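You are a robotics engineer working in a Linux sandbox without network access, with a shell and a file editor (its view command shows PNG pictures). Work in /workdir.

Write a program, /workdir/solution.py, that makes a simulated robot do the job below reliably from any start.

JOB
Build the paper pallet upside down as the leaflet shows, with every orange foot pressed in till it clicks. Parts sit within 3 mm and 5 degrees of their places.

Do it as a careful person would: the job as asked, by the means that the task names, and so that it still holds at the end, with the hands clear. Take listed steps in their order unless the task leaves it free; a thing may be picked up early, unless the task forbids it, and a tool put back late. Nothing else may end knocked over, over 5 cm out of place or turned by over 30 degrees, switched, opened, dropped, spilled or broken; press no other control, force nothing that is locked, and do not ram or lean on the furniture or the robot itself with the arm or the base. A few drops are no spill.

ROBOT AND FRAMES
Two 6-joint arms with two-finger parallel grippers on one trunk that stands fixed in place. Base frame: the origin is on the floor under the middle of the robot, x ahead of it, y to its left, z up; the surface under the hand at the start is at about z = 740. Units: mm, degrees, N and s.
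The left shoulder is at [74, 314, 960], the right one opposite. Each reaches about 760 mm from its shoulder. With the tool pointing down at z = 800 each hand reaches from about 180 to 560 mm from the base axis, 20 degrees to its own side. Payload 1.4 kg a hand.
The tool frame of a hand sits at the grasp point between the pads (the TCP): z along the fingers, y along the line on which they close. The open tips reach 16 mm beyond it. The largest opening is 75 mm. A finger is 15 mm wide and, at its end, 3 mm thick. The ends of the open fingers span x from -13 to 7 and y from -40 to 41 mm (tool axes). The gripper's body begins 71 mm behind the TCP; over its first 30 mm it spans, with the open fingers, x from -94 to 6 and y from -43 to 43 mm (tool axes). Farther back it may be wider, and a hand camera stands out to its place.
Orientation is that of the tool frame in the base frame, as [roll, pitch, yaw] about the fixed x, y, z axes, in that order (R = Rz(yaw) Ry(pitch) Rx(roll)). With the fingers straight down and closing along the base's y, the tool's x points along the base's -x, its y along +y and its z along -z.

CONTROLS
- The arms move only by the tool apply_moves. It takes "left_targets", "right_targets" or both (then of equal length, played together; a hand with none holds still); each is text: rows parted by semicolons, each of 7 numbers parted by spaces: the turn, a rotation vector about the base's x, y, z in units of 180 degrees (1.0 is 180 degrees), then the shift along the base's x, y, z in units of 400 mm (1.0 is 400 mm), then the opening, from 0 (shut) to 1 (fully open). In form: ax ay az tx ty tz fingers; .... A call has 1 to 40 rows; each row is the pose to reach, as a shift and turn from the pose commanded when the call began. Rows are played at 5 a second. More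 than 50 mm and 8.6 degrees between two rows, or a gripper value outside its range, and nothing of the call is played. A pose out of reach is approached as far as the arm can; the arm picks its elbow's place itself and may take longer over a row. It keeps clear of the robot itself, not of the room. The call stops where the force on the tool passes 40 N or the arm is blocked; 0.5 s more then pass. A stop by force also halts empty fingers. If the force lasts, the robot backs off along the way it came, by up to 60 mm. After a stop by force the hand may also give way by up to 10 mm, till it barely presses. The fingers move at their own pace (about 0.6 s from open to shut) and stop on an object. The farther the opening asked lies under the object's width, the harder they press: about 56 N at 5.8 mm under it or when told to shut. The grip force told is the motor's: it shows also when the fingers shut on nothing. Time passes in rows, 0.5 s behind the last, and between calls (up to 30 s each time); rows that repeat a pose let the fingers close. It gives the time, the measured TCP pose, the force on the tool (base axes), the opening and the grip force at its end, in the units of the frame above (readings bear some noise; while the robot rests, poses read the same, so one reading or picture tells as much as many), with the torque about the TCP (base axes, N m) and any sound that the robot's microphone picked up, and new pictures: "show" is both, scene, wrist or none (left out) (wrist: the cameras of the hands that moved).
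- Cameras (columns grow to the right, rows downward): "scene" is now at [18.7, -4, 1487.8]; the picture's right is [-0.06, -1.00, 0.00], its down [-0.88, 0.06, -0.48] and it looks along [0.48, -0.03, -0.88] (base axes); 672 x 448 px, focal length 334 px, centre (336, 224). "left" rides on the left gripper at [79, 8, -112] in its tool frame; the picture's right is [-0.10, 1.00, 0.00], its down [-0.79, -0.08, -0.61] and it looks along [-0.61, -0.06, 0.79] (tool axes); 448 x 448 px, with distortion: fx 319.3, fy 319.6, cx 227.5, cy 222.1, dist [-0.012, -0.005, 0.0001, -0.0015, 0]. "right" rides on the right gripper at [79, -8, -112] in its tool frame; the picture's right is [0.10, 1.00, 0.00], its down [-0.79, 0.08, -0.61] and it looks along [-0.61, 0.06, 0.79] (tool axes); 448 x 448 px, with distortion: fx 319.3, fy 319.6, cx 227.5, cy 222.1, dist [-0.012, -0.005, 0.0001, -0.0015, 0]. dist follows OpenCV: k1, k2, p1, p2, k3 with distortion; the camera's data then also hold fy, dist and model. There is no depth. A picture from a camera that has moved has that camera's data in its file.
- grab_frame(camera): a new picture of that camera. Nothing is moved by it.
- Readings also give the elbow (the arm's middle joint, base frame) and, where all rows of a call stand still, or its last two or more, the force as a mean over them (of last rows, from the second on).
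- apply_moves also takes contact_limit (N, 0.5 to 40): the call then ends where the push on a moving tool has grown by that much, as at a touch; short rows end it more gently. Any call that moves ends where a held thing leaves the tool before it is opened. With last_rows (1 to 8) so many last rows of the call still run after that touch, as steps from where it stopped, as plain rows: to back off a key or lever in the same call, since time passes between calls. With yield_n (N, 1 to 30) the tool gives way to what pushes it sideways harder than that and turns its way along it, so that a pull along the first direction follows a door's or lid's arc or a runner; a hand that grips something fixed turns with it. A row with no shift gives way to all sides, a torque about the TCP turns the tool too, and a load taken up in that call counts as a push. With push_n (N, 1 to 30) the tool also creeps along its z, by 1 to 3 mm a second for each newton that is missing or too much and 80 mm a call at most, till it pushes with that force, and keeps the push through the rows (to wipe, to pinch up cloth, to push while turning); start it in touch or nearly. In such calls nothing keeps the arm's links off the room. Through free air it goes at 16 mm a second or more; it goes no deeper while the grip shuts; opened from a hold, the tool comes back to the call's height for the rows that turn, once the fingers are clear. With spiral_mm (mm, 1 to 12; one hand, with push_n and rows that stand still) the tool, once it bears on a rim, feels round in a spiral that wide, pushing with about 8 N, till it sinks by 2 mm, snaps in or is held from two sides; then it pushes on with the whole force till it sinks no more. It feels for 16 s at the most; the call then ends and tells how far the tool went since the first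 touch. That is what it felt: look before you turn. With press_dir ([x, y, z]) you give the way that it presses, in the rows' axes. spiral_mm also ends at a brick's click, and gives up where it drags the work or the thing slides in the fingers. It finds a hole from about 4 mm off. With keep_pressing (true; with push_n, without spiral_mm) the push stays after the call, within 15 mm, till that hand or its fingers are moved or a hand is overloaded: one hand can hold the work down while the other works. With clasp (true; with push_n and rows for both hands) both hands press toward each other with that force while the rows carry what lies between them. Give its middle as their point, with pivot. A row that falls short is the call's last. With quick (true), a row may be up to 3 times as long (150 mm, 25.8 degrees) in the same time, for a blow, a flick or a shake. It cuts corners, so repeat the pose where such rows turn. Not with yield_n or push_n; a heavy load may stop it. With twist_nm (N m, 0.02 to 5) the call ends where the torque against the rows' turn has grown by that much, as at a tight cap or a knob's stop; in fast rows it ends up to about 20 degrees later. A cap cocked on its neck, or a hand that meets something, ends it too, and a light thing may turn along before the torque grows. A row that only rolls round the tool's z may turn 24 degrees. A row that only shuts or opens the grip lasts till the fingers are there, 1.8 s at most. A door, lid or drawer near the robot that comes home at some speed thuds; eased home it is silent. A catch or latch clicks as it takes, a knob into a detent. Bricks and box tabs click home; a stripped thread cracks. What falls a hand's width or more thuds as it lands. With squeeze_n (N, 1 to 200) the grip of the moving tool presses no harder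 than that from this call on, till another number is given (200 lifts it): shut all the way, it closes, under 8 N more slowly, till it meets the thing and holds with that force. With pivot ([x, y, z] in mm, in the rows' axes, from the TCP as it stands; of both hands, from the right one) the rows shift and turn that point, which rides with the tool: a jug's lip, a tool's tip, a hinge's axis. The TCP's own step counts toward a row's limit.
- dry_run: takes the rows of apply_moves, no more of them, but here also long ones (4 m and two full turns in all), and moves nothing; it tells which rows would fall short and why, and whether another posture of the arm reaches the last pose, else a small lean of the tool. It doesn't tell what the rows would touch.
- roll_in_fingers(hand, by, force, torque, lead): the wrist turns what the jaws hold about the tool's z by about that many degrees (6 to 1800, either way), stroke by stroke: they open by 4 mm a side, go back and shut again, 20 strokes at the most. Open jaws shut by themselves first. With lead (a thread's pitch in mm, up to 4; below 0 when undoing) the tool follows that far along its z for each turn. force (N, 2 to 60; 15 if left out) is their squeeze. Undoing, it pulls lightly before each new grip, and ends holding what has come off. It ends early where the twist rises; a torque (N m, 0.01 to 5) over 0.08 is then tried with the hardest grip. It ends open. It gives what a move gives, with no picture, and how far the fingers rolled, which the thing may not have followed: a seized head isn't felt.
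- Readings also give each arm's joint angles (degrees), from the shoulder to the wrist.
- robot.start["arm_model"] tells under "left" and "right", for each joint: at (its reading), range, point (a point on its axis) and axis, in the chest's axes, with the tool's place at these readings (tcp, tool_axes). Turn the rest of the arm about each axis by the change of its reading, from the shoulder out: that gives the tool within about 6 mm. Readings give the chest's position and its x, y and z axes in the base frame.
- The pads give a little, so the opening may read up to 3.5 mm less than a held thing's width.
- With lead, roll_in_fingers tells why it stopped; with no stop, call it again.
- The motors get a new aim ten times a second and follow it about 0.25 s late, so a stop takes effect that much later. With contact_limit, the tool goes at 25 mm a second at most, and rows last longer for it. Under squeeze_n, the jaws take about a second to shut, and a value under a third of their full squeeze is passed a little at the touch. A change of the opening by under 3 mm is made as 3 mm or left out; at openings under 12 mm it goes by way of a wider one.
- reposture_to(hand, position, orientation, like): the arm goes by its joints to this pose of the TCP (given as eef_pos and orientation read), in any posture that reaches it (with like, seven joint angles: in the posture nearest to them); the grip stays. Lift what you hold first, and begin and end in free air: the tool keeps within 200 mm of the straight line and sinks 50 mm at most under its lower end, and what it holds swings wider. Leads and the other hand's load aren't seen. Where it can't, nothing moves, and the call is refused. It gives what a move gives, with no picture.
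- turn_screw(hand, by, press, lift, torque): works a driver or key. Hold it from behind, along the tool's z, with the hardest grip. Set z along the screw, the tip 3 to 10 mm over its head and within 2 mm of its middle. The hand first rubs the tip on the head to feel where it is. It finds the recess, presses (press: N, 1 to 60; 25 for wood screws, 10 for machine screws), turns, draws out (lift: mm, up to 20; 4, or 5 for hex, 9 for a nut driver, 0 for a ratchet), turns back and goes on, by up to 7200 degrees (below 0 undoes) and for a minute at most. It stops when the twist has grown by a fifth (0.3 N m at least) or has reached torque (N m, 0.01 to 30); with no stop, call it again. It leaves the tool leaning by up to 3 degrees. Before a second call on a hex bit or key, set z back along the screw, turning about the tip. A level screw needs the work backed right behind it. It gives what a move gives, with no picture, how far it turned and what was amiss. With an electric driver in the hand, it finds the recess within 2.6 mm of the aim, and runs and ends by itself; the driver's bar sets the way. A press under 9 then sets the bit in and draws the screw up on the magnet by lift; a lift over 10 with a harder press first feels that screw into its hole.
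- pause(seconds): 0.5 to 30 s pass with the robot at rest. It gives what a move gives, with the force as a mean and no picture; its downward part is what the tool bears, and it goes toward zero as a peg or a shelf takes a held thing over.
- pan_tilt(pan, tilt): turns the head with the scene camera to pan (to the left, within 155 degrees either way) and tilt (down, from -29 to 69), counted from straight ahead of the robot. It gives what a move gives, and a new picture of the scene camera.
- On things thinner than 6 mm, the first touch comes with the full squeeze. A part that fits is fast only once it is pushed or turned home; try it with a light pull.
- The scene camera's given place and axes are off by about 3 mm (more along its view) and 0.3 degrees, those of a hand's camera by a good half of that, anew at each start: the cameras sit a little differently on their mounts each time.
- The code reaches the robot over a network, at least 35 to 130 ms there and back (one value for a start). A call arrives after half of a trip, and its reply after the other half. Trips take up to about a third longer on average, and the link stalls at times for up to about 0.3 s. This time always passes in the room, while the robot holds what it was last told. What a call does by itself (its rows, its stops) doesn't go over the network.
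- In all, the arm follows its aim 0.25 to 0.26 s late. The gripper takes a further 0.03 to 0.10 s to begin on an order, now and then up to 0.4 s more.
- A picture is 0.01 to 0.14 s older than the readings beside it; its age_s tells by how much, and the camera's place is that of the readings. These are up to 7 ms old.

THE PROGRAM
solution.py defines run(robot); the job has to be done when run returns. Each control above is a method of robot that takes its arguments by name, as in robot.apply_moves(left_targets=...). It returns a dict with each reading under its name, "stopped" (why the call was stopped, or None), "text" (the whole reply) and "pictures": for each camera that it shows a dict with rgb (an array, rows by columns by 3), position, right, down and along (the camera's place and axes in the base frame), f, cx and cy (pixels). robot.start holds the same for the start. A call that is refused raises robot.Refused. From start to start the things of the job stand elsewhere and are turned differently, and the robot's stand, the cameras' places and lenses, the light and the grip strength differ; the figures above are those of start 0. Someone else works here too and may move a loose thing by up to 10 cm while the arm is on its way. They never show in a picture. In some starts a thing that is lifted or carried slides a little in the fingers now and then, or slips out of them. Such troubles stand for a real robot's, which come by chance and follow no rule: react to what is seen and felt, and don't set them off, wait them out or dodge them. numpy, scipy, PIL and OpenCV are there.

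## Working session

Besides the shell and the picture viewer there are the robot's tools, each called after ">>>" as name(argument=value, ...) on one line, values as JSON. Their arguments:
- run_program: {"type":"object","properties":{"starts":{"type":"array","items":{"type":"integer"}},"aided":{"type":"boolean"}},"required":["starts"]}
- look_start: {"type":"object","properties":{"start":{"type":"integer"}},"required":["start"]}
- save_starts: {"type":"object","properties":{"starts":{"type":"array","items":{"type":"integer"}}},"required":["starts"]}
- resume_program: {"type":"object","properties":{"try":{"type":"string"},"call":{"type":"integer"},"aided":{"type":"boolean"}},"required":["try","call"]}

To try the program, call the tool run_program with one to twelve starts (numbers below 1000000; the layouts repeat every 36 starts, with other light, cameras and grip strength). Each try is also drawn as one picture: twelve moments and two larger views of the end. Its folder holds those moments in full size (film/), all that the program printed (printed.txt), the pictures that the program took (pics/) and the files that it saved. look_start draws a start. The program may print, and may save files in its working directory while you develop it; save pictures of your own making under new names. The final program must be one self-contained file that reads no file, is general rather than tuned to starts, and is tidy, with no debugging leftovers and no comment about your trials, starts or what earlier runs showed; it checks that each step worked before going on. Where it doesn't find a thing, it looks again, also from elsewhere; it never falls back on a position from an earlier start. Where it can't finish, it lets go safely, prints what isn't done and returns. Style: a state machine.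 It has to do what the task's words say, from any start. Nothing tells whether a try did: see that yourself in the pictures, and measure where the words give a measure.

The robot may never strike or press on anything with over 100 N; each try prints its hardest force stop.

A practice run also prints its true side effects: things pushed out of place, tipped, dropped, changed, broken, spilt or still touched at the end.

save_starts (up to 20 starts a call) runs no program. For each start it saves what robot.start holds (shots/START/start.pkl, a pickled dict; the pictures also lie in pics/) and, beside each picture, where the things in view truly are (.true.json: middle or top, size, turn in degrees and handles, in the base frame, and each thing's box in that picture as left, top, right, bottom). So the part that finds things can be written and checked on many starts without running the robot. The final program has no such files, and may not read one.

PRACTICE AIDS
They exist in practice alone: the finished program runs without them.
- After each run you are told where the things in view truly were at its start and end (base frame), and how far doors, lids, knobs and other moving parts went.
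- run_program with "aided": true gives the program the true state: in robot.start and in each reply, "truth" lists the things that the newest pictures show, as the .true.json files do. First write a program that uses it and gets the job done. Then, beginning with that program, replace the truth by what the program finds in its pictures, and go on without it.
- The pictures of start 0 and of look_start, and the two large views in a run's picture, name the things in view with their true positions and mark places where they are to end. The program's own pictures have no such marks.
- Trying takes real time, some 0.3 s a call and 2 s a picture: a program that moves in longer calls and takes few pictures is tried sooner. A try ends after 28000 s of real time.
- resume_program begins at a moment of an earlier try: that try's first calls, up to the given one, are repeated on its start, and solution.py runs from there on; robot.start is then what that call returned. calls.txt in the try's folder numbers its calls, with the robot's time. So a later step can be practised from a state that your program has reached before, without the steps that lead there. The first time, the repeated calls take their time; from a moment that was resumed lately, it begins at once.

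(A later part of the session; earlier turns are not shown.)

```bash
cd /workdir && cat src/e_plan.py src/f_survey.py
```

```text
# ------------------------------------------------------------------ grasps

DOWN = np.diag([-1.0, 1, -1])
PAD = np.array([-3.0, 0, 1])
FINGER_END = 16.0
ROBOT_BODY = [Part("robot", pose((0, 0, 585)), [(np.array([166.0, 440, 300]), 0.0, False)]),
              Part("robot", pose((0, 0, 1200)), [(np.array([60.0, 60, 400]), 0.0, True)])] + [
              Part("robot", pose(arm_base(side)), [(np.array([55.0, 55, 90]), 0.0, True)]) for side in SIDES]


def finger_rows(width):
    """Slices through a finger, from its tip back: z, least and greatest x, inner and outer y."""
    z = np.array([14.0, 4, -8, -21, -35, -49, -63])
    back = np.interp(z, [-58, -48, -35, -20, 0, 16], [-94, -72, -53, -36, -16, -6])
    return np.c_[z, back, np.full(7, 6.0), np.full(7, width / 2), width / 2 + 4 + 0.3 * (14 - z)]


def hand_balls(side, width):
    """Balls that fill the hand at an opening: x, y, z and radius in the tool's frame."""
    balls = [(x, y, -84, 18) for x in (-80, -56, -32, -8) for y in (-28, 0, 28)]
    balls += [(-44, 0, -125, 38), (-44, 0, -190, 68), (25, 0, -128, 12), (55, 0, -128, 12), (87, 8 * SIDES[side], -123, 20)]
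    for z, back, front, inner, outer in finger_rows(width):
        radius = (outer - inner) / 2
        for x in np.linspace(back + radius, front - radius, 2 if z > 0 else 4):
            balls += [(x, sense * (inner + radius), z, radius) for sense in (-1, 1)]
    return np.array(balls)


def part_balls(part):
    if part.kind == "runner":
        return np.array([(x, y, 0, 11) for x in np.linspace(-142, 142, 15) for y in (-20, 0, 20)])
    return np.array([(0, 0, z, 26) for z in ((-24, 0, 28) if part.kind == "foot" else (-16, 16))])


def clearance(tools, balls, obstacles):
    """For each tool pose, the least gap between its balls and the table or the obstacles, up to 30."""
    points = (tools[:, :3, :3] @ balls[:, :3].T + tools[:, :3, 3:]).transpose(0, 2, 1).reshape(-1, 3)
    radii = np.tile(balls[:, 3], len(tools))
    low, high = points.T - radii - 30, points.T + radii + 30
    gaps = np.minimum(points[:, 2] - TABLE - radii, 30)
    for obstacle in obstacles:
        least, most = obstacle.bounds()
        near = np.flatnonzero((low[0] < most[0]) & (high[0] > least[0]) & (low[1] < most[1]) & (high[1] > least[1])
                              & (low[2] < most[2]))
        gaps[near] = np.minimum(gaps[near], obstacle.distance(points[near]) - radii[near])
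    return gaps.reshape(len(tools), -1).min(axis=1)


class Grasp:
    """A way to hold a part: how far along it, how the hand leans against it, and the width held.

    An awkward grasp may also stop short of the part's middle, or close askew to it.
    With no width, it is a touch with the tips of the shut fingers.
    """

    def __init__(self, along, lean, width, cost=0.0, short=0.0, skew=0.0):
        self.along, self.lean, self.width, self.cost, self.short, self.skew = along, lean, width, cost, short, skew
        self.opening = 72 if skew else min(width + 16, 72) if width else 0
        self.point = PAD + short * UP if width else np.array([-6 * np.sign(lean), 0, FINGER_END])

    def tools(self, part, side):
        """The tool poses that hold the part in this way."""
        turn = rot_y(self.lean) @ DOWN
        if part.kind == "runner":
            tip = FINGER_END * math.cos(math.radians(self.lean)) + 6 * abs(math.sin(math.radians(self.lean)))
            return part.at @ SPINS[[0, len(SPINS) // 2]] @ pose((self.along, 0, tip - 4.5), turn)
        first = UP if abs(part.axis[2]) < 0.8 else part.place - arm_base(side)
        across = unit(np.cross(part.axis, first))
        frame = pose(part.place + part.axis * self.along, np.c_[np.cross(across, part.axis), across, part.axis])
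        return frame @ SPINS @ pose(turn=rot_x(self.skew) @ turn) @ pose(-self.point)


def hole_in_sight(along, lean):
    """Whether the hand's camera sees one of the holes of a runner that is held in this way."""
    holes = (np.array([[-HOLE_OUT, 0, 0], [HOLE_OUT, 0, 0]]) - [along, 0, 0]) @ rot_y(lean) @ DOWN
    angles = np.degrees(np.arctan2(79 - holes[:, 0], 115 + holes[:, 2]))
    return bool(np.any((angles > 7) & (angles < 51)))


SPINS = np.array([pose(turn=rot_z(angle)) for angle in range(0, 360, 12)])
GRASPS = {
    "core": [Grasp(16, lean, 44, 0.004 * abs(lean)) for lean in range(-64, 65, 8)]
            + [Grasp(21, lean, 44, 0.5 + (short / 11) ** 2, short) for lean in (-56, -62, -66, -69) for short in (7, 13, 19)],
    "foot": [Grasp(35, lean, 48, 0.008 * abs(lean)) for lean in range(-84, 85, 6)],
    "runner": [Grasp(along, lean, 58, 0.01 * abs(along)) for along in range(-90, 91, 15) for lean in range(-45, 28, 9)
               if hole_in_sight(along, lean)],
}
PRESSES = [Grasp(FOOT_HALF, lean, 0) for lean in range(-60, 31, 6)]
AWKWARD_GRASPS = {
    "core": [Grasp(along, lean, 44, (short / 11) ** 2, short) for along in (-16, 0, 16, 23) for short in (0, 7, 13, 19)
             for lean in range(-132, 133, 6)],
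    "foot": [Grasp(along, sense * lean, width, (short / 9) ** 2 + (skew / 22) ** 2, short, skew)
             for along, width in ((35, 48), (8, 34), (-20, 34)) for short in (0, 6, 11) for skew in (0, -18, 18, -34, 34)
             for lean in range(24, 157, 12) for sense in (-1, 1)],
    "runner": [Grasp(along, lean, 58, 0.01 * abs(along)) for along in range(-125, 126, 25) for lean in range(-60, 61, 15)],
}


def backed_off(tools, share=1.0):
    """Where the hand waits and looks before it goes in to these poses."""
    out = np.array(tools)
    out[..., :3, 3] += share * (35 * UP - 55 * out[..., :3, 2])
    return out


def raised(tools, by):
    out = np.array(tools)
    out[..., 2, 3] += by
    return out


def reach_costs(arm, tools, width, obstacles):
    """How awkward it is to go to each pose, back off from it and lift from it; infinite if it can't be done."""
    ways = np.array([tools, backed_off(tools, 0.35), backed_off(tools), raised(tools, 70)])
    beyond = overreach(arm.side, arm.calibration.nominal(ways))
    ways[..., :3, 3] -= beyond
    beyond = np.linalg.norm(beyond, axis=-1)
    joints = arm.calibration.joints(ways)
    room = np.minimum(joint_room(joints[0]), joint_room(joints[1:]).min(axis=0) + 2)
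    costs = np.full(len(tools), np.inf)
    fit = np.flatnonzero((room > 3) & (beyond[0] == 0) & (beyond[1] < 4) & (tools[:, 2, 2] < 0.15))
    if len(fit):
        gap = clearance(ways[:3, fit].reshape(-1, 4, 4), hand_balls(arm.side, width), obstacles).reshape(3, -1).min(axis=0)
        lean, stretch = np.arccos(-tools[fit, 2, 2].clip(-1, 1)), joints[0, fit, 2] - FOREARM_BEND - 8
        costs[fit] = (np.where(gap > 0.5, 2.5 * np.exp(-gap.clip(0) / 4), np.inf) + 2 * np.exp(-room[fit] / 8)
                      + 2 * np.exp(-stretch / 10) + 0.6 * lean ** 2 + 0.5 * np.abs(tools[fit, 2, 1]) + tools[fit, 2, 1] ** 2)
    return costs


class Stand:
    """A pose in which a part rests, with the cost and the best tool pose for each arm and grasp there."""

    def __init__(self, part, arms, grasps, obstacles, cost=0.0):
        self.part, self.cost = part, cost
        self.options = [(arm, grasp) for arm in arms for grasp in grasps]
        tools = np.array([grasp.tools(part, arm.side) for arm, grasp in self.options])
        costs = np.empty(tools.shape[:2])
        for arm, opening in {(arm, grasp.opening) for arm, grasp in self.options}:
            these = [(a, grasp.opening) == (arm, opening) for a, grasp in self.options]
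            costs[these] = reach_costs(arm, tools[these].reshape(-1, 4, 4), opening, obstacles).reshape(-1, tools.shape[1])
        self.costs = costs.min(axis=1) + [grasp.cost / 2 for _, grasp in self.options]
        self.tools = tools[np.arange(len(tools)), costs.argmin(axis=1)]


class Transfer:
    """One arm taking a part at one tool pose and putting it down at another."""

    def __init__(self, part, arm, grasp, take, put, cost, goal=None):
        self.part, self.arm, self.grasp, self.take, self.put = part, arm, grasp, take, put
        self.cost, self.goal, self.slot = cost, goal, None

    @classmethod
    def between(cls, source, target):
        costs = source.costs + target.costs + source.cost + target.cost
        best = int(costs.argmin())
        return cls(source.part, *source.options[best], source.tools[best], target.tools[best], costs[best], target.part.at)


def cheapest_route(sources, relays, targets):
    """The cheapest chain of up to three transfers from a source to a target: its cost and its first transfer."""
    onward = {target: 0.0 for target in targets}
    for _ in range(2):
        onward.update({relay: min(Transfer.between(relay, stand).cost + rest for stand, rest in onward.items())
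                       for relay in relays})
    routes = [(Transfer.between(source, stand), rest) for source in sources for stand, rest in onward.items()]
    return min(((first.cost + rest, first) for first, rest in routes), key=lambda route: route[0], default=(np.inf, None))


# ------------------------------------------------------------------ survey

COUNTS = {"deck": 1, "foot": 6, "runner": 3, "core": 6}
LEAFLET_LEAN, LEAFLET_HEIGHT = 23.0, 297.0


def resting_poses(kind, place):
    """The ways in which a part can rest on a level surface at this place, each with how unusual it is."""
    poses = []
    for tilt, height in RESTS[kind]:
        if kind in ("deck", "runner"):
            headings = range(0, 180, 3)
        else:
            headings = range(0, 180 if kind == "core" else 360, 12) if 0 < tilt < 180 else [0]
        odd = {90: 0.1, 180: 0.05}.get(tilt, 0.0)
        poses += [(pose(place + height * UP, rot_z(turn) @ rot_y(tilt)), odd) for turn in headings]
    return poses


def level_grid(middle, half, pitch):
    steps = np.arange(-round(half / pitch), round(half / pitch) + 1) * pitch
    x, y = np.meshgrid(steps, steps)
    return middle + np.dstack([x, y, 0 * x])


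def widened(mask, pixels):
    return cv2.dilate(mask, cv2.getStructuringElement(cv2.MORPH_ELLIPSE, (2 * pixels + 1,) * 2))


def table_outline(view):
    """The corners of the blue table top."""
    near = np.zeros_like(view.free)
    paint(near, view.pixels(np.array([(x, y, TABLE) for x in (140, 1150) for y in (-1000, 1000)])), 1)
    blue = cv2.morphologyEx((view.warmth < -0.1).astype(np.uint8) & near, cv2.MORPH_OPEN, np.ones((4, 4)))
    pieces = cv2.findContours(blue, cv2.RETR_EXTERNAL, cv2.CHAIN_APPROX_SIMPLE)[0]
    pieces = [piece for piece in pieces if cv2.contourArea(piece) > 2500]
    return view.on_level(cv2.convexHull(np.vstack(pieces))[:, 0], TABLE) if pieces else None


def depth_inside(outline, points):
    """How far the points lie inside a convex outline."""
    inward = unit(np.cross(UP, np.roll(outline, 1, axis=0) - outline))
    inward *= np.sign(((outline.mean(axis=0) - outline) * inward).sum(axis=1))[:, None]
    return (points @ inward.T - (outline * inward).sum(axis=1)).min(axis=1)


class Survey:
    """Finds the parts in one picture: outlines are matched with the colours, then fitted to the edges."""

    def __init__(self, view, outline):
        self.view = view
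        self.card = ramp(view.warmth, -0.05, 0.2)
        self.orange = ramp(view.redness, 0.2, 0.5) * widened((view.redness > 0.53).astype(np.uint8), 2)
        rows, columns = np.indices(view.free.shape)[:, ::2, ::2]
        inside = depth_inside(outline, view.on_level(np.c_[columns.ravel(), rows.ravel()], TABLE)) > 0
        self.table = cv2.resize(inside.reshape(rows.shape).astype(np.uint8), view.free.shape[::-1]) & view.free

    def leaflet(self):
        """The leaflet, from the line along which its white margin meets the table."""
        view = self.view
        paper = (view.warmth > -0.08) & (view.warmth < 0.3) & (view.light > np.median(view.light[self.table > 0]) + 0.3)
        paper = cv2.morphologyEx(paper.astype(np.uint8) & self.table, cv2.MORPH_OPEN, np.ones((2, 2)))
        outlines = cv2.findContours(paper, cv2.RETR_EXTERNAL, cv2.CHAIN_APPROX_SIMPLE)[0]
        for hull in sorted(map(cv2.convexHull, outlines), key=cv2.contourArea, reverse=True)[:3]:
            corners = view.on_level(cv2.approxPolyDP(hull, 2.5, True)[:, 0], TABLE)
            sides = [(a, b) for a, b in zip(corners, np.roll(corners, 1, axis=0)) if abs(a[1] - b[1]) > 200]
            if sides:
                a, b = min(sides, key=lambda side: side[0][0] + side[1][0])
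                turn = rot_z(heading(np.cross(b - a, UP) * np.sign(b[1] - a[1]))) @ rot_y(LEAFLET_LEAN)
                half = np.array([20, np.linalg.norm(b - a) / 2 + 15, LEAFLET_HEIGHT / 2 + 5])
                return Part("leaflet", pose((a + b) / 2 + turn @ [16, 0, LEAFLET_HEIGHT / 2], turn), [(half, 0.0, False)])
        return None

    def covered(self, part):
        mask = np.zeros_like(self.view.free)
        for hull in part.hulls():
            paint(mask, self.view.pixels(hull), 1)
        return mask

    def evidence(self, kind, known):
        """Per pixel: 1 where it looks like an unknown part of this kind, -1 where it can't be one."""
        looks = self.orange if kind == "foot" else self.card * (1 - self.orange)
        evidence = (2 * looks - 1 + (self.orange if kind != "foot" else 0)) * self.table
        for part in sorted(known, key=lambda part: part.kind != "deck"):
            covered = widened(self.covered(part), 1) > 0
            if part.kind == "deck" and kind != "foot" and covered.any():
                evidence[covered] = self._against_deck(kind, part, covered)[covered]
            elif part.kind == kind or kind != "foot":
                evidence[covered] = -0.15
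            elif part.kind == "leaflet":
                evidence[covered] = np.minimum(evidence[covered], 0.05)
        return evidence.astype(np.float32)

    def _against_deck(self, kind, deck, covered):
        view = self.view
        duller = ramp(np.median(view.redness[covered]) - view.redness, 0.02, 0.09)
        lighter = view.light - np.median(view.light[covered])
        looks = duller * (ramp(lighter, 0.0, 0.2) if kind == "runner" else ramp(-lighter, 0.05, 0.3))
        evidence = 1.8 * looks - 0.8
        marks = np.zeros_like(view.free)
        for x in COLUMNS:
            for y in (-HOLE_OUT, HOLE_OUT):
                paint(marks, view.pixels(carry(deck.at, circle(np.array([x, y, DECK_HALF[2]]), 27, 12, 0)[:, :3])), 1)
        top = np.zeros_like(view.free)
        paint(top, view.pixels(deck.hulls()[0][1::2]), 1)
        return np.where((marks > 0) | (cv2.erode(top, np.ones((3, 3))) == 0), -0.1, evidence)

    def matches(self, kind, evidence, place):
        """Resting parts near this place whose outlines cover the evidence well, each with how well."""
        view, half = self.view, SOLIDS[kind][0][0]
        size = np.linalg.norm(half) + 45
        pitch, level = size / 45, place + half.min() * UP
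        patch = view.sample(evidence, view.pixels(level_grid(level, size + 0.8 * np.linalg.norm(half) + 15, pitch)))
        found = []
        for at, odd in resting_poses(kind, place):
            shape = np.zeros((91, 91), np.float32)
            for hull in Part(kind, at).hulls():
                cast = view.eye + (hull - view.eye) * ((level[2] - view.eye[2]) / (hull[:, 2:] - view.eye[2]))
                paint(shape, (cast - level)[:, :2] / pitch + 45, 1)
            inner = cv2.matchTemplate(patch, shape, cv2.TM_CCORR)
            around = cv2.matchTemplate(patch, widened(shape, 2) - shape, cv2.TM_CCORR)
            _, top, _, spot = cv2.minMaxLoc(inner - 0.6 * around)
            shift = (np.array(spot) - (len(inner) - 1) / 2) * pitch
            found.append((top * (1 - odd), Part(kind, shifted(at, np.r_[shift, 0])), inner[spot[::-1]] / shape.sum() - odd))
        return [match[1:] for match in sorted(found, key=lambda match: -match[0])[:6 if kind == "foot" else 3]]

    def likeliest(self, kind, evidence, place, known):
        """The part near this place that suits colours and edges best, and how well, up to 1."""
        best = (None, 0.0)
        for part, cover in self.matches(kind, evidence, place):
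            if cover > 0.3:
                slack = 10 if kind in ("deck", "runner") else 4
                fit = Fit(self.view, [part], [Freedom.level([part], slack, 5)], known).refine((4, 3, 2))
                best = max(best, (part, 0.6 * fit.share(part) + 0.4 * cover), key=lambda match: match[1])
        return best

    def find(self, kind, known):
        """The likeliest part of this kind besides the known things, or None."""
        view, evidence = self.view, self.evidence(kind, known)
        thickness = cv2.distanceTransform((cv2.GaussianBlur(evidence, (0, 0), 1.2) > 0.1).astype(np.uint8), cv2.DIST_L2, 3)
        best = (None, 0.5)
        for _ in range(10):
            _, thickest, _, seed = cv2.minMaxLoc(thickness)
            if thickest < 2 or best[1] > 0.8:
                break
            place, higher = (view.on_level([seed], level + 22)[0] - 22 * UP for level in (TABLE, TABLE + 2 * DECK_HALF[2]))
            if any(part.kind == "deck" and part.distance(higher - 5 * UP) < 0 for part in known):
                place = higher
            best = max(best, self.likeliest(kind, evidence, place, known), key=lambda match: match[1])
            cv2.circle(thickness, seed, int(1.5 * thickest) + 4, 0, -1)
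        self.last = best[1]  #DEV
        return best[0]
```

```bash
cd /workdir && cat src/g_pallet.py src/h_planner.py
```

```text
# ------------------------------------------------------------------ pallet

STEPS = ("core", "runner", "foot")
HOLES = [(x, y) for x in COLUMNS for y in (-HOLE_OUT, HOLE_OUT)]
CORE_SEAT = DECK_HALF[2] - RECESS_DEPTH + CORE_HALF
RUNNER_SEAT = CORE_SEAT + CORE_HALF - RUNNER_BORE_DEPTH + RUNNER_HALF[2]
FOOT_SEAT = RUNNER_SEAT + RUNNER_HALF[2] - FLANGE_UNDER
MARKS = {"core": [(0, 0, -CORE_HALF), (0, 0, CORE_HALF)], "runner": [(-HOLE_OUT, 0, 0), (HOLE_OUT, 0, 0)],
         "foot": [(0, 0, FLANGE_UNDER)]}
LET_GO = {"core": 0.0, "runner": 0.0, "foot": 38.0}
FIRST_TOUCH = {"core": RECESS_DEPTH, "runner": RUNNER_BORE_DEPTH, "foot": FOOT_HALF + FLANGE_UNDER - LET_GO["foot"]}


class Slot:
    """A place of the finished pallet, the slots that it rests on, and the part that fills it."""

    def __init__(self, kind, deck, on_deck, supports=()):
        self.kind, self.deck, self.on_deck, self.supports = kind, deck, on_deck, supports
        self.part, self.clicked, self.presses = None, False, 0

    @property
    def at(self):
        return self.deck.at @ self.on_deck

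    @property
    def release(self):
        """The pose in which the hand lets the part go."""
        return raised(self.at, LET_GO[self.kind])

    @property
    def aim(self):
        """The pose of release, as the parts beneath truly lie."""
        aim, beneath = self.release, [slot.part for slot in self.supports]
        if self.kind == "runner":
            first, second = (core.place for core in beneath)
            aim = pose(np.r_[(first + second)[:2] / 2, aim[2, 3]], rot_z(heading(second - first)))
        elif self.kind == "foot":
            aim[:2, 3] = min(carry(beneath[0].at, MARKS["runner"]), key=lambda hole: np.linalg.norm(hole - aim[:3, 3]))[:2]
        return aim

    def heights(self, part):
        """How far the part's marks lie above the pose of release."""
        return carry(part.at, MARKS[self.kind])[:, 2] - carry(nearest_pose(part, self.release), MARKS[self.kind])[:, 2]

    def holds(self, part):
        """Whether the part sits in this slot, as far as pictures can tell."""
        off = carry(part.at, MARKS[self.kind]) - carry(nearest_pose(part, self.at), MARKS[self.kind])
        return np.linalg.norm(off[:, :2], axis=1).max() < 6 and off[:, 2].max() < {"core": 4, "runner": 3, "foot": 8}[self.kind]

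    def settled(self, part):
        """The part's pose with the height and the level that it has in this slot."""
        return pose(np.r_[part.place[:2], self.at[2, 3]], rot_z(heading(part.at[:, 0])))

    def fill(self, part):
        self.part, self.clicked, self.presses = part, False, 0


def pallet_slots(deck):
    cores = {(x, y): Slot("core", deck, pose((x, y, CORE_SEAT))) for x, y in HOLES}
    runners = {x: Slot("runner", deck, pose((x, 0, RUNNER_SEAT), rot_z(90)), [cores[x, -HOLE_OUT], cores[x, HOLE_OUT]])
               for x in COLUMNS}
    return [*cores.values(), *runners.values()] + [Slot("foot", deck, pose((x, y, FOOT_SEAT)), [runners[x]]) for x, y in HOLES]


def nearest_pose(part, at):
    """Of the poses that look just like `at`, the one nearest to the part's own."""
    if part.kind in ("deck", "runner"):
        return at if at[:3, 0] @ part.at[:3, 0] > 0 else at @ pose(turn=rot_z(180))
    reversed_ = part.kind == "core" and part.axis @ at[:3, 2] < 0
    return pose(at[:3, 3], swing(part.axis, -at[:3, 2] if reversed_ else at[:3, 2]) @ part.at[:3, :3])


class World:
    """What is known of the table: its outline, the leaflet, the deck, the parts and the pallet's slots."""

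    def __init__(self):
        self.outline = self.leaflet = self.deck = None
        self.parts, self.slots = [], []
        self.scene_error = np.eye(4)

    @property
    def things(self):
        return [thing for thing in (self.deck, self.leaflet) if thing] + self.parts

    def seated(self):
        return [slot.part for slot in self.slots if slot.part]

    def loose(self, kind=None):
        return [part for part in self.parts if part not in self.seated() and kind in (None, part.kind)]

    def missing(self, kind):
        return COUNTS[kind] - sum(part.kind == kind for part in self.parts)

    def ground(self, place):
        """The point of the table or the deck beneath this place."""
        on_deck = self.deck.distance(np.r_[place[:2], self.deck.place[2]]) < 0
        return np.r_[place[:2], TABLE + 2 * DECK_HALF[2] * on_deck]

    def forget(self, part):
        self.parts.remove(part)
        for slot in self.slots:
            if slot.part is part:
                slot.fill(None)

    def discover(self, view):
        """Finds table, leaflet and deck in a picture of the scene camera, and how that camera sits."""
        self.outline = table_outline(view)
        if self.outline is None:
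            return False
        survey = Survey(view, self.outline)
        self.leaflet = survey.leaflet()
        self.deck = survey.find("deck", self.things)
        if self.deck:
            given = view.camera
            mount = Freedom(None, view.eye, np.diag([2.5, 2.5, 4, 0.25, 0.25, 0.25]))
            Fit(view, [self.deck], [mount, Freedom.level([self.deck], 20, 2)]).refine((3, 2, 2))
            self.scene_error, view.camera = inverse(given) @ view.camera, given
            self.slots = pallet_slots(self.deck)
        return self.deck is not None

    def follow_deck(self, survey):
        """Notices if the deck has been moved; tells whether it was found."""
        deck, riders = Part("deck", self.deck.at), self.seated()
        fit = Fit(survey.view, [deck], [Freedom.level([deck], 4, 1.5)], self.parts).refine((4, 3, 2, 2))
        if fit.share(deck) < 0.55:
            deck = survey.find("deck", [thing for thing in self.things if thing not in [self.deck] + riders])
            if deck is None:
                return False
        motion = nearest_pose(self.deck, deck.at) @ inverse(self.deck.at)
        corners = self.deck.hulls()[0]
        say("deck", np.abs(carry(motion, corners) - corners).max(), fit.share(fit.parts[0]))  #DEV
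        if np.abs(carry(motion, corners) - corners).max() > 1.5:
            for thing in [self.deck] + riders:
                thing.at = motion @ thing.at
        return True

    def follow_parts(self, view, held):
        """Fits the known parts to a picture, and forgets those that aren't where they were."""
        for part in [part for part in self.parts if part not in held]:
            at, seated = part.at, part in self.seated()
            fit = Fit(view, [part], [Freedom.level([part], 1.5 if seated else 4, 4)], self.things).refine((3, 2, 2))
            if seated or np.linalg.norm(part.place - at[:3, 3]) < 3:
                part.at = at
            if fit.contradicts(part) if seated else fit.shown[0] > 12 and fit.share(part) < 0.6:
                say("lost", part.kind, at[:3, 3], seated, fit.shown, fit.matched)  #DEV
                self.forget(part)

    def seek_parts(self, survey):
        """Looks for the missing parts: on the table and the deck, then in the slots."""
        for kind in ("foot", "runner", "core"):
            while self.missing(kind):
                part = survey.find(kind, self.things)
                if part is None:
                    break
                say("found", part.kind, part.place, part.axis, round(survey.last, 2))  #DEV
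                self.parts.append(part)
        for slot in self.slots:
            part = Part(slot.kind, slot.at)
            if (self.missing(slot.kind) and all(support.part for support in slot.supports)
                    and not any(other.kind == slot.kind and other.distance(part.place) < 10 for other in self.parts)
                    and Fit(survey.view, [part], [Freedom.level([part], 1, 1)], self.things).refine((2, 2)).share(part) > 0.5):
                say("found in slot", part.kind, part.place)  #DEV
                self.parts.append(part)

    def update(self, view, held):
        """Brings all up to date from a picture of the scene camera; tells whether the deck was found."""
        if self.deck is None and not self.discover(view):
            return False
        view.camera = view.camera @ self.scene_error
        survey = Survey(view, self.outline)
        if not self.follow_deck(survey):
            return False
        self.follow_parts(view, held)
        self.seek_parts(survey)
        return True


# ---------------------------------------------------------------- planning

RELAY_COST = 0.9
DECK_SHIFT = 40.0


class Planner:
    """Chooses the next transfer: straight to a slot, by way of a free spot, or to get at a part."""

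    def __init__(self, arms, world):
        self.arms, self.world = arms, world
        self.fetched = []

    def stand(self, part, things, cost=0.0, grasps=None):
        obstacles = [thing for thing in things if thing is not part] + ROBOT_BODY
        return Stand(part, self.arms, grasps or GRASPS[part.kind], obstacles, cost)

    def target(self, slot, things):
        """The stand in a slot. A foot is held so that the camera sees its end and the hole."""
        stand = self.stand(Part(slot.kind, slot.release), things)
        if slot.kind == "foot":
            stand.costs += [np.inf if not -57 < grasp.lean < 15 else 0.04 * max(grasp.lean + 6, 0) for _, grasp in stand.options]
        return stand

    def free_spots(self, things, room):
        """Spots of the table with this much room round them, the roomiest of each patch, with their room."""
        spots = []
        for corner in [np.array([x, y, TABLE]) for x in (300, 440, 580) for y in range(-600, 601, 150)]:
            patch = level_grid(corner, 70, 14).reshape(-1, 3)
            gaps = np.min([thing.distance(patch + 15 * UP) for thing in things + ROBOT_BODY], axis=0)
            gaps = np.minimum(gaps, depth_inside(self.world.outline, patch) - 30)
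            best = (np.minimum(gaps, room + 40) - 0.05 * np.linalg.norm(patch - corner, axis=1)).argmax()
            if gaps[best] > room:
                spots.append((patch[best], gaps[best]))
        return spots

    def relays(self, kind):
        """Stands in which the part is upright and can be taken afresh, also by the other arm."""
        deck, things = self.world.deck, self.world.things
        height = {"core": CORE_HALF, "runner": RUNNER_HALF[2], "foot": FOOT_HALF}[kind]
        lanes = [(a + b) / 2 for a, b in zip(COLUMNS, COLUMNS[1:])]
        poses = [(deck.at @ pose((x, y, DECK_HALF[2] + height), rot_z(90)), 0.3 * (kind == "foot"))
                 for x in lanes for y in ((0,) if kind == "runner" else (-90, 0, 90))]
        if kind != "runner":
            poses += [(pose(spot + height * UP), 0.3 * math.exp((50 - gap) / 20))
                      for spot, gap in self.free_spots(things, 50) if abs(spot[1]) < 520]
        others = [thing for thing in things if thing is not deck]
        return [self.stand(Part(kind, at), things, RELAY_COST + cost) for at, cost in poses
                if clearance(raised(at, 15)[None], part_balls(Part(kind, at)), others)[0] > 12]

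    def route(self, parts, slots):
        """The cost and the first transfer of the best route from one of these parts to one of these slots."""
        things = self.world.things
        targets = [self.target(slot, [thing for thing in things if [thing] != parts]) for slot in slots]
        if slots[0].kind == "runner":
            targets = [max(targets, key=lambda target: target.costs.min() - 0.001 * target.part.place[1])]
        sources = [self.stand(part, things, part.failures) for part in parts]
        sources = [source for source in sources if np.isfinite(source.costs).any()]
        cost, first = cheapest_route(sources, [], targets)
        if sources and cost > 2 * RELAY_COST + 1:
            cost, first = cheapest_route(sources, self.relays(slots[0].kind), targets)
        if first:
            first.slot = next((slot for slot in slots if np.allclose(slot.release, first.goal)), None)
        return cost, first

    def placement(self, part, arm, grasp, take, spots, others):
        """The transfer that sets the part, held at this tool pose, down on the handiest of these spots."""
        across = unit(take[:3, 1] - part.axis * (take[:3, 1] @ part.axis))
        level = np.array([np.cross(across, part.axis), across, part.axis]) @ part.at[:3, :3]
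        rests = [(sense * tilt, height) for tilt, height in RESTS[part.kind][:2] for sense in ((1, -1) if tilt else (1,))]
        rests += [(180, CORE_HALF)] * (part.kind == "core")
        goals = np.array([pose(spot + height * UP, rot_z(turn) @ rot_y(tilt) @ level)
                          for spot, _ in spots for tilt, height in rests for turn in range(0, 360, 20)])
        puts, out = goals @ inverse(part.at) @ take, (goals[:, :3, 3] - arm_base(arm.side))[:, :2]
        costs = np.repeat([math.exp((48 - gap) / 20) for _, gap in spots], len(goals) // len(spots))
        costs += ((np.linalg.norm(out, axis=1) - 400) / 130) ** 2 + 0.4 * (1 + (unit(out) * goals[:, :2, 2]).sum(axis=1))
        costs += 3.0 * (part.kind == "core") * (np.abs(goals[:, 2, 2]) < 0.5)
        costs += 0.5 * reach_costs(arm, puts, grasp.opening, others + ROBOT_BODY)
        for best in np.argsort(costs)[:np.isfinite(costs).sum()]:
            if clearance(raised(goals[best], 8)[None], part_balls(part), others)[0] > 0:
                return Transfer(part, arm, grasp, take, puts[best], costs[best], goals[best])
        return None

    def spots_for(self, part, others):
        return self.free_spots(others, 60 if part.kind == "runner" else 48)

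    def set_aside(self, hand, grasp):
        """The transfer that frees a hand of what it holds, or None."""
        part = Part(hand.held.kind, hand.tool @ hand.hold)
        others = [thing for thing in self.world.things if thing is not hand.held]
        spots = self.spots_for(part, others)
        return self.placement(part, hand, grasp, hand.tool, spots, others) if spots else None

    def fetch(self, part, things, away_from=None):
        """The transfer that sets the part down where it is easy to take, or None."""
        others = [thing for thing in things if thing is not part]
        stand = Stand(part, self.arms, AWKWARD_GRASPS[part.kind], things + ROBOT_BODY)
        spots = [(spot, gap) for spot, gap in self.spots_for(part, others)
                 if away_from is None or np.linalg.norm(spot - away_from) > 200]
        best = None
        for option in np.argsort(stand.costs)[:8] if spots else ():
            if stand.costs[option] < (best.cost if best else np.inf):
                transfer = self.placement(part, *stand.options[option], stand.tools[option], spots, others)
                if transfer:
                    transfer.cost += stand.costs[option]
                    best = transfer if best is None or transfer.cost < best.cost else best
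        return best

    def ways_to_fetch(self, part):
        """Costs and transfers that bring a part within easy reach, or clear a neighbour out of its way."""
        things, fetch = self.world.things, self.fetch(part, self.world.things)
        again = 2.5 * self.fetched.count(part) + part.failures
        ways = [(fetch.cost + again, fetch)] if fetch else []
        if not fetch or fetch.cost + again > 4:
            others = [other for other in self.world.loose() if 0 < np.linalg.norm(other.place - part.place) < 230]
            for other in sorted(others, key=lambda other: np.linalg.norm(other.place - part.place))[:3]:
                fetch = self.fetch(other, things, part.place)
                if fetch:
                    freed = self.fetch(part, [thing for thing in things if thing is not other])
                    own = 0.5 * fetch.cost + 2.5 * self.fetched.count(other) + other.failures
                    ways.append((own + again + (freed.cost if freed else 12), fetch))
        return ways

    def walled_in(self):
        """The loose feet that would be much harder to take once cores and runners stand on the deck."""
        world = self.world
        fixed = [thing for thing in world.things if thing.kind not in STEPS] + ROBOT_BODY
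        built = [Part(slot.kind, slot.at) for slot in world.slots]

        def cost(foot, obstacles):
            return min(Stand(foot, self.arms, AWKWARD_GRASPS["foot"], obstacles + [foot]).costs.min(), 20)

        return [foot for foot in world.loose("foot") if world.deck.distance(foot.place) < 130 and foot not in self.fetched
                and cost(foot, fixed + built) > max(cost(foot, fixed) + 0.7, 1.8)]

    def in_the_way(self, slots):
        """The loose parts that lie where the parts of these slots have to go."""
        points = np.vstack([carry(raised(slot.at, up), part_balls(slot)[:, :3]) for slot in slots for up in (0, 30)])
        room = 12 if slots[0].kind == "runner" else 28
        return [part for part in self.world.loose() if part.distance(points).min() < room]

    def next_transfer(self, slots):
        """What to move next so that one of these slots gets filled, or None."""
        ways = [] if self.world.seated() else [way for foot in self.walled_in() for way in self.ways_to_fetch(foot)]
        ways = [way for way in ways if way[0] < 10]
        if not ways:
            parts = self.in_the_way(slots)[:1] or self.world.loose(slots[0].kind)
            ways = [self.route([part for part in parts if part.kind == slots[0].kind], slots)]
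            if ways[0][0] > 6.5:
                ways += [(cost + 3.5, fetch) for part in parts for cost, fetch in self.ways_to_fetch(part)]
        cost, best = min(ways, key=lambda way: way[0])
        return best if np.isfinite(cost) else None

    def hardest_slot(self, deck):
        """The cost of the hardest slot with the deck lying so."""
        things, worst = [deck] + [thing for thing in self.world.things if thing.kind == "leaflet"], 0.0
        for slot in pallet_slots(deck):
            worst = max(worst, min(self.target(slot, things).costs.min(), 20))
            things.append(Part(slot.kind, slot.at))
        return worst

    def deck_shift(self):
        """If a slot is hardly within reach: the pull at one of the deck's holes that helps most; else None."""
        deck = self.world.deck
        others = [thing for thing in self.world.things if thing is not deck] + ROBOT_BODY
        least, best = self.hardest_slot(deck) - 0.7, None
        for x, y in HOLES if least > 1.6 else ():
            way = unit(deck.at[:3, :3] @ [x, y, 0])
            moved = Part("deck", shifted(deck.at, DECK_SHIFT * way))
            crowding = sum(2.0 for other in self.world.parts if min(moved.distance(hull).min() for hull in other.hulls()) < 3)
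            if min(other.distance(moved.hulls()[0]).min() for other in others if other.kind not in STEPS) < 5:
                continue
            cost = self.hardest_slot(moved) + crowding
            hole = Part("foot", deck.at @ pose((x, y, -FOOT_HALF - 3)))
            stand = Stand(hole, self.arms, [grasp for grasp in PRESSES if abs(grasp.lean) < 20], others)
            option = stand.costs.argmin()
            if cost < least and np.isfinite(stand.costs[option]):
                hook = stand.tools[option]
                least, best = cost, Transfer(deck, *stand.options[option], hook, shifted(hook, (DECK_SHIFT + 11) * way), cost)
        return best

    def press(self, slot):
        """The arm and the tool pose with which to press a foot, or None."""
        stand = self.stand(slot.part, self.world.things, grasps=PRESSES)
        option = stand.costs.argmin()
        return (stand.options[option][0], stand.tools[option]) if np.isfinite(stand.costs[option]) else None
```

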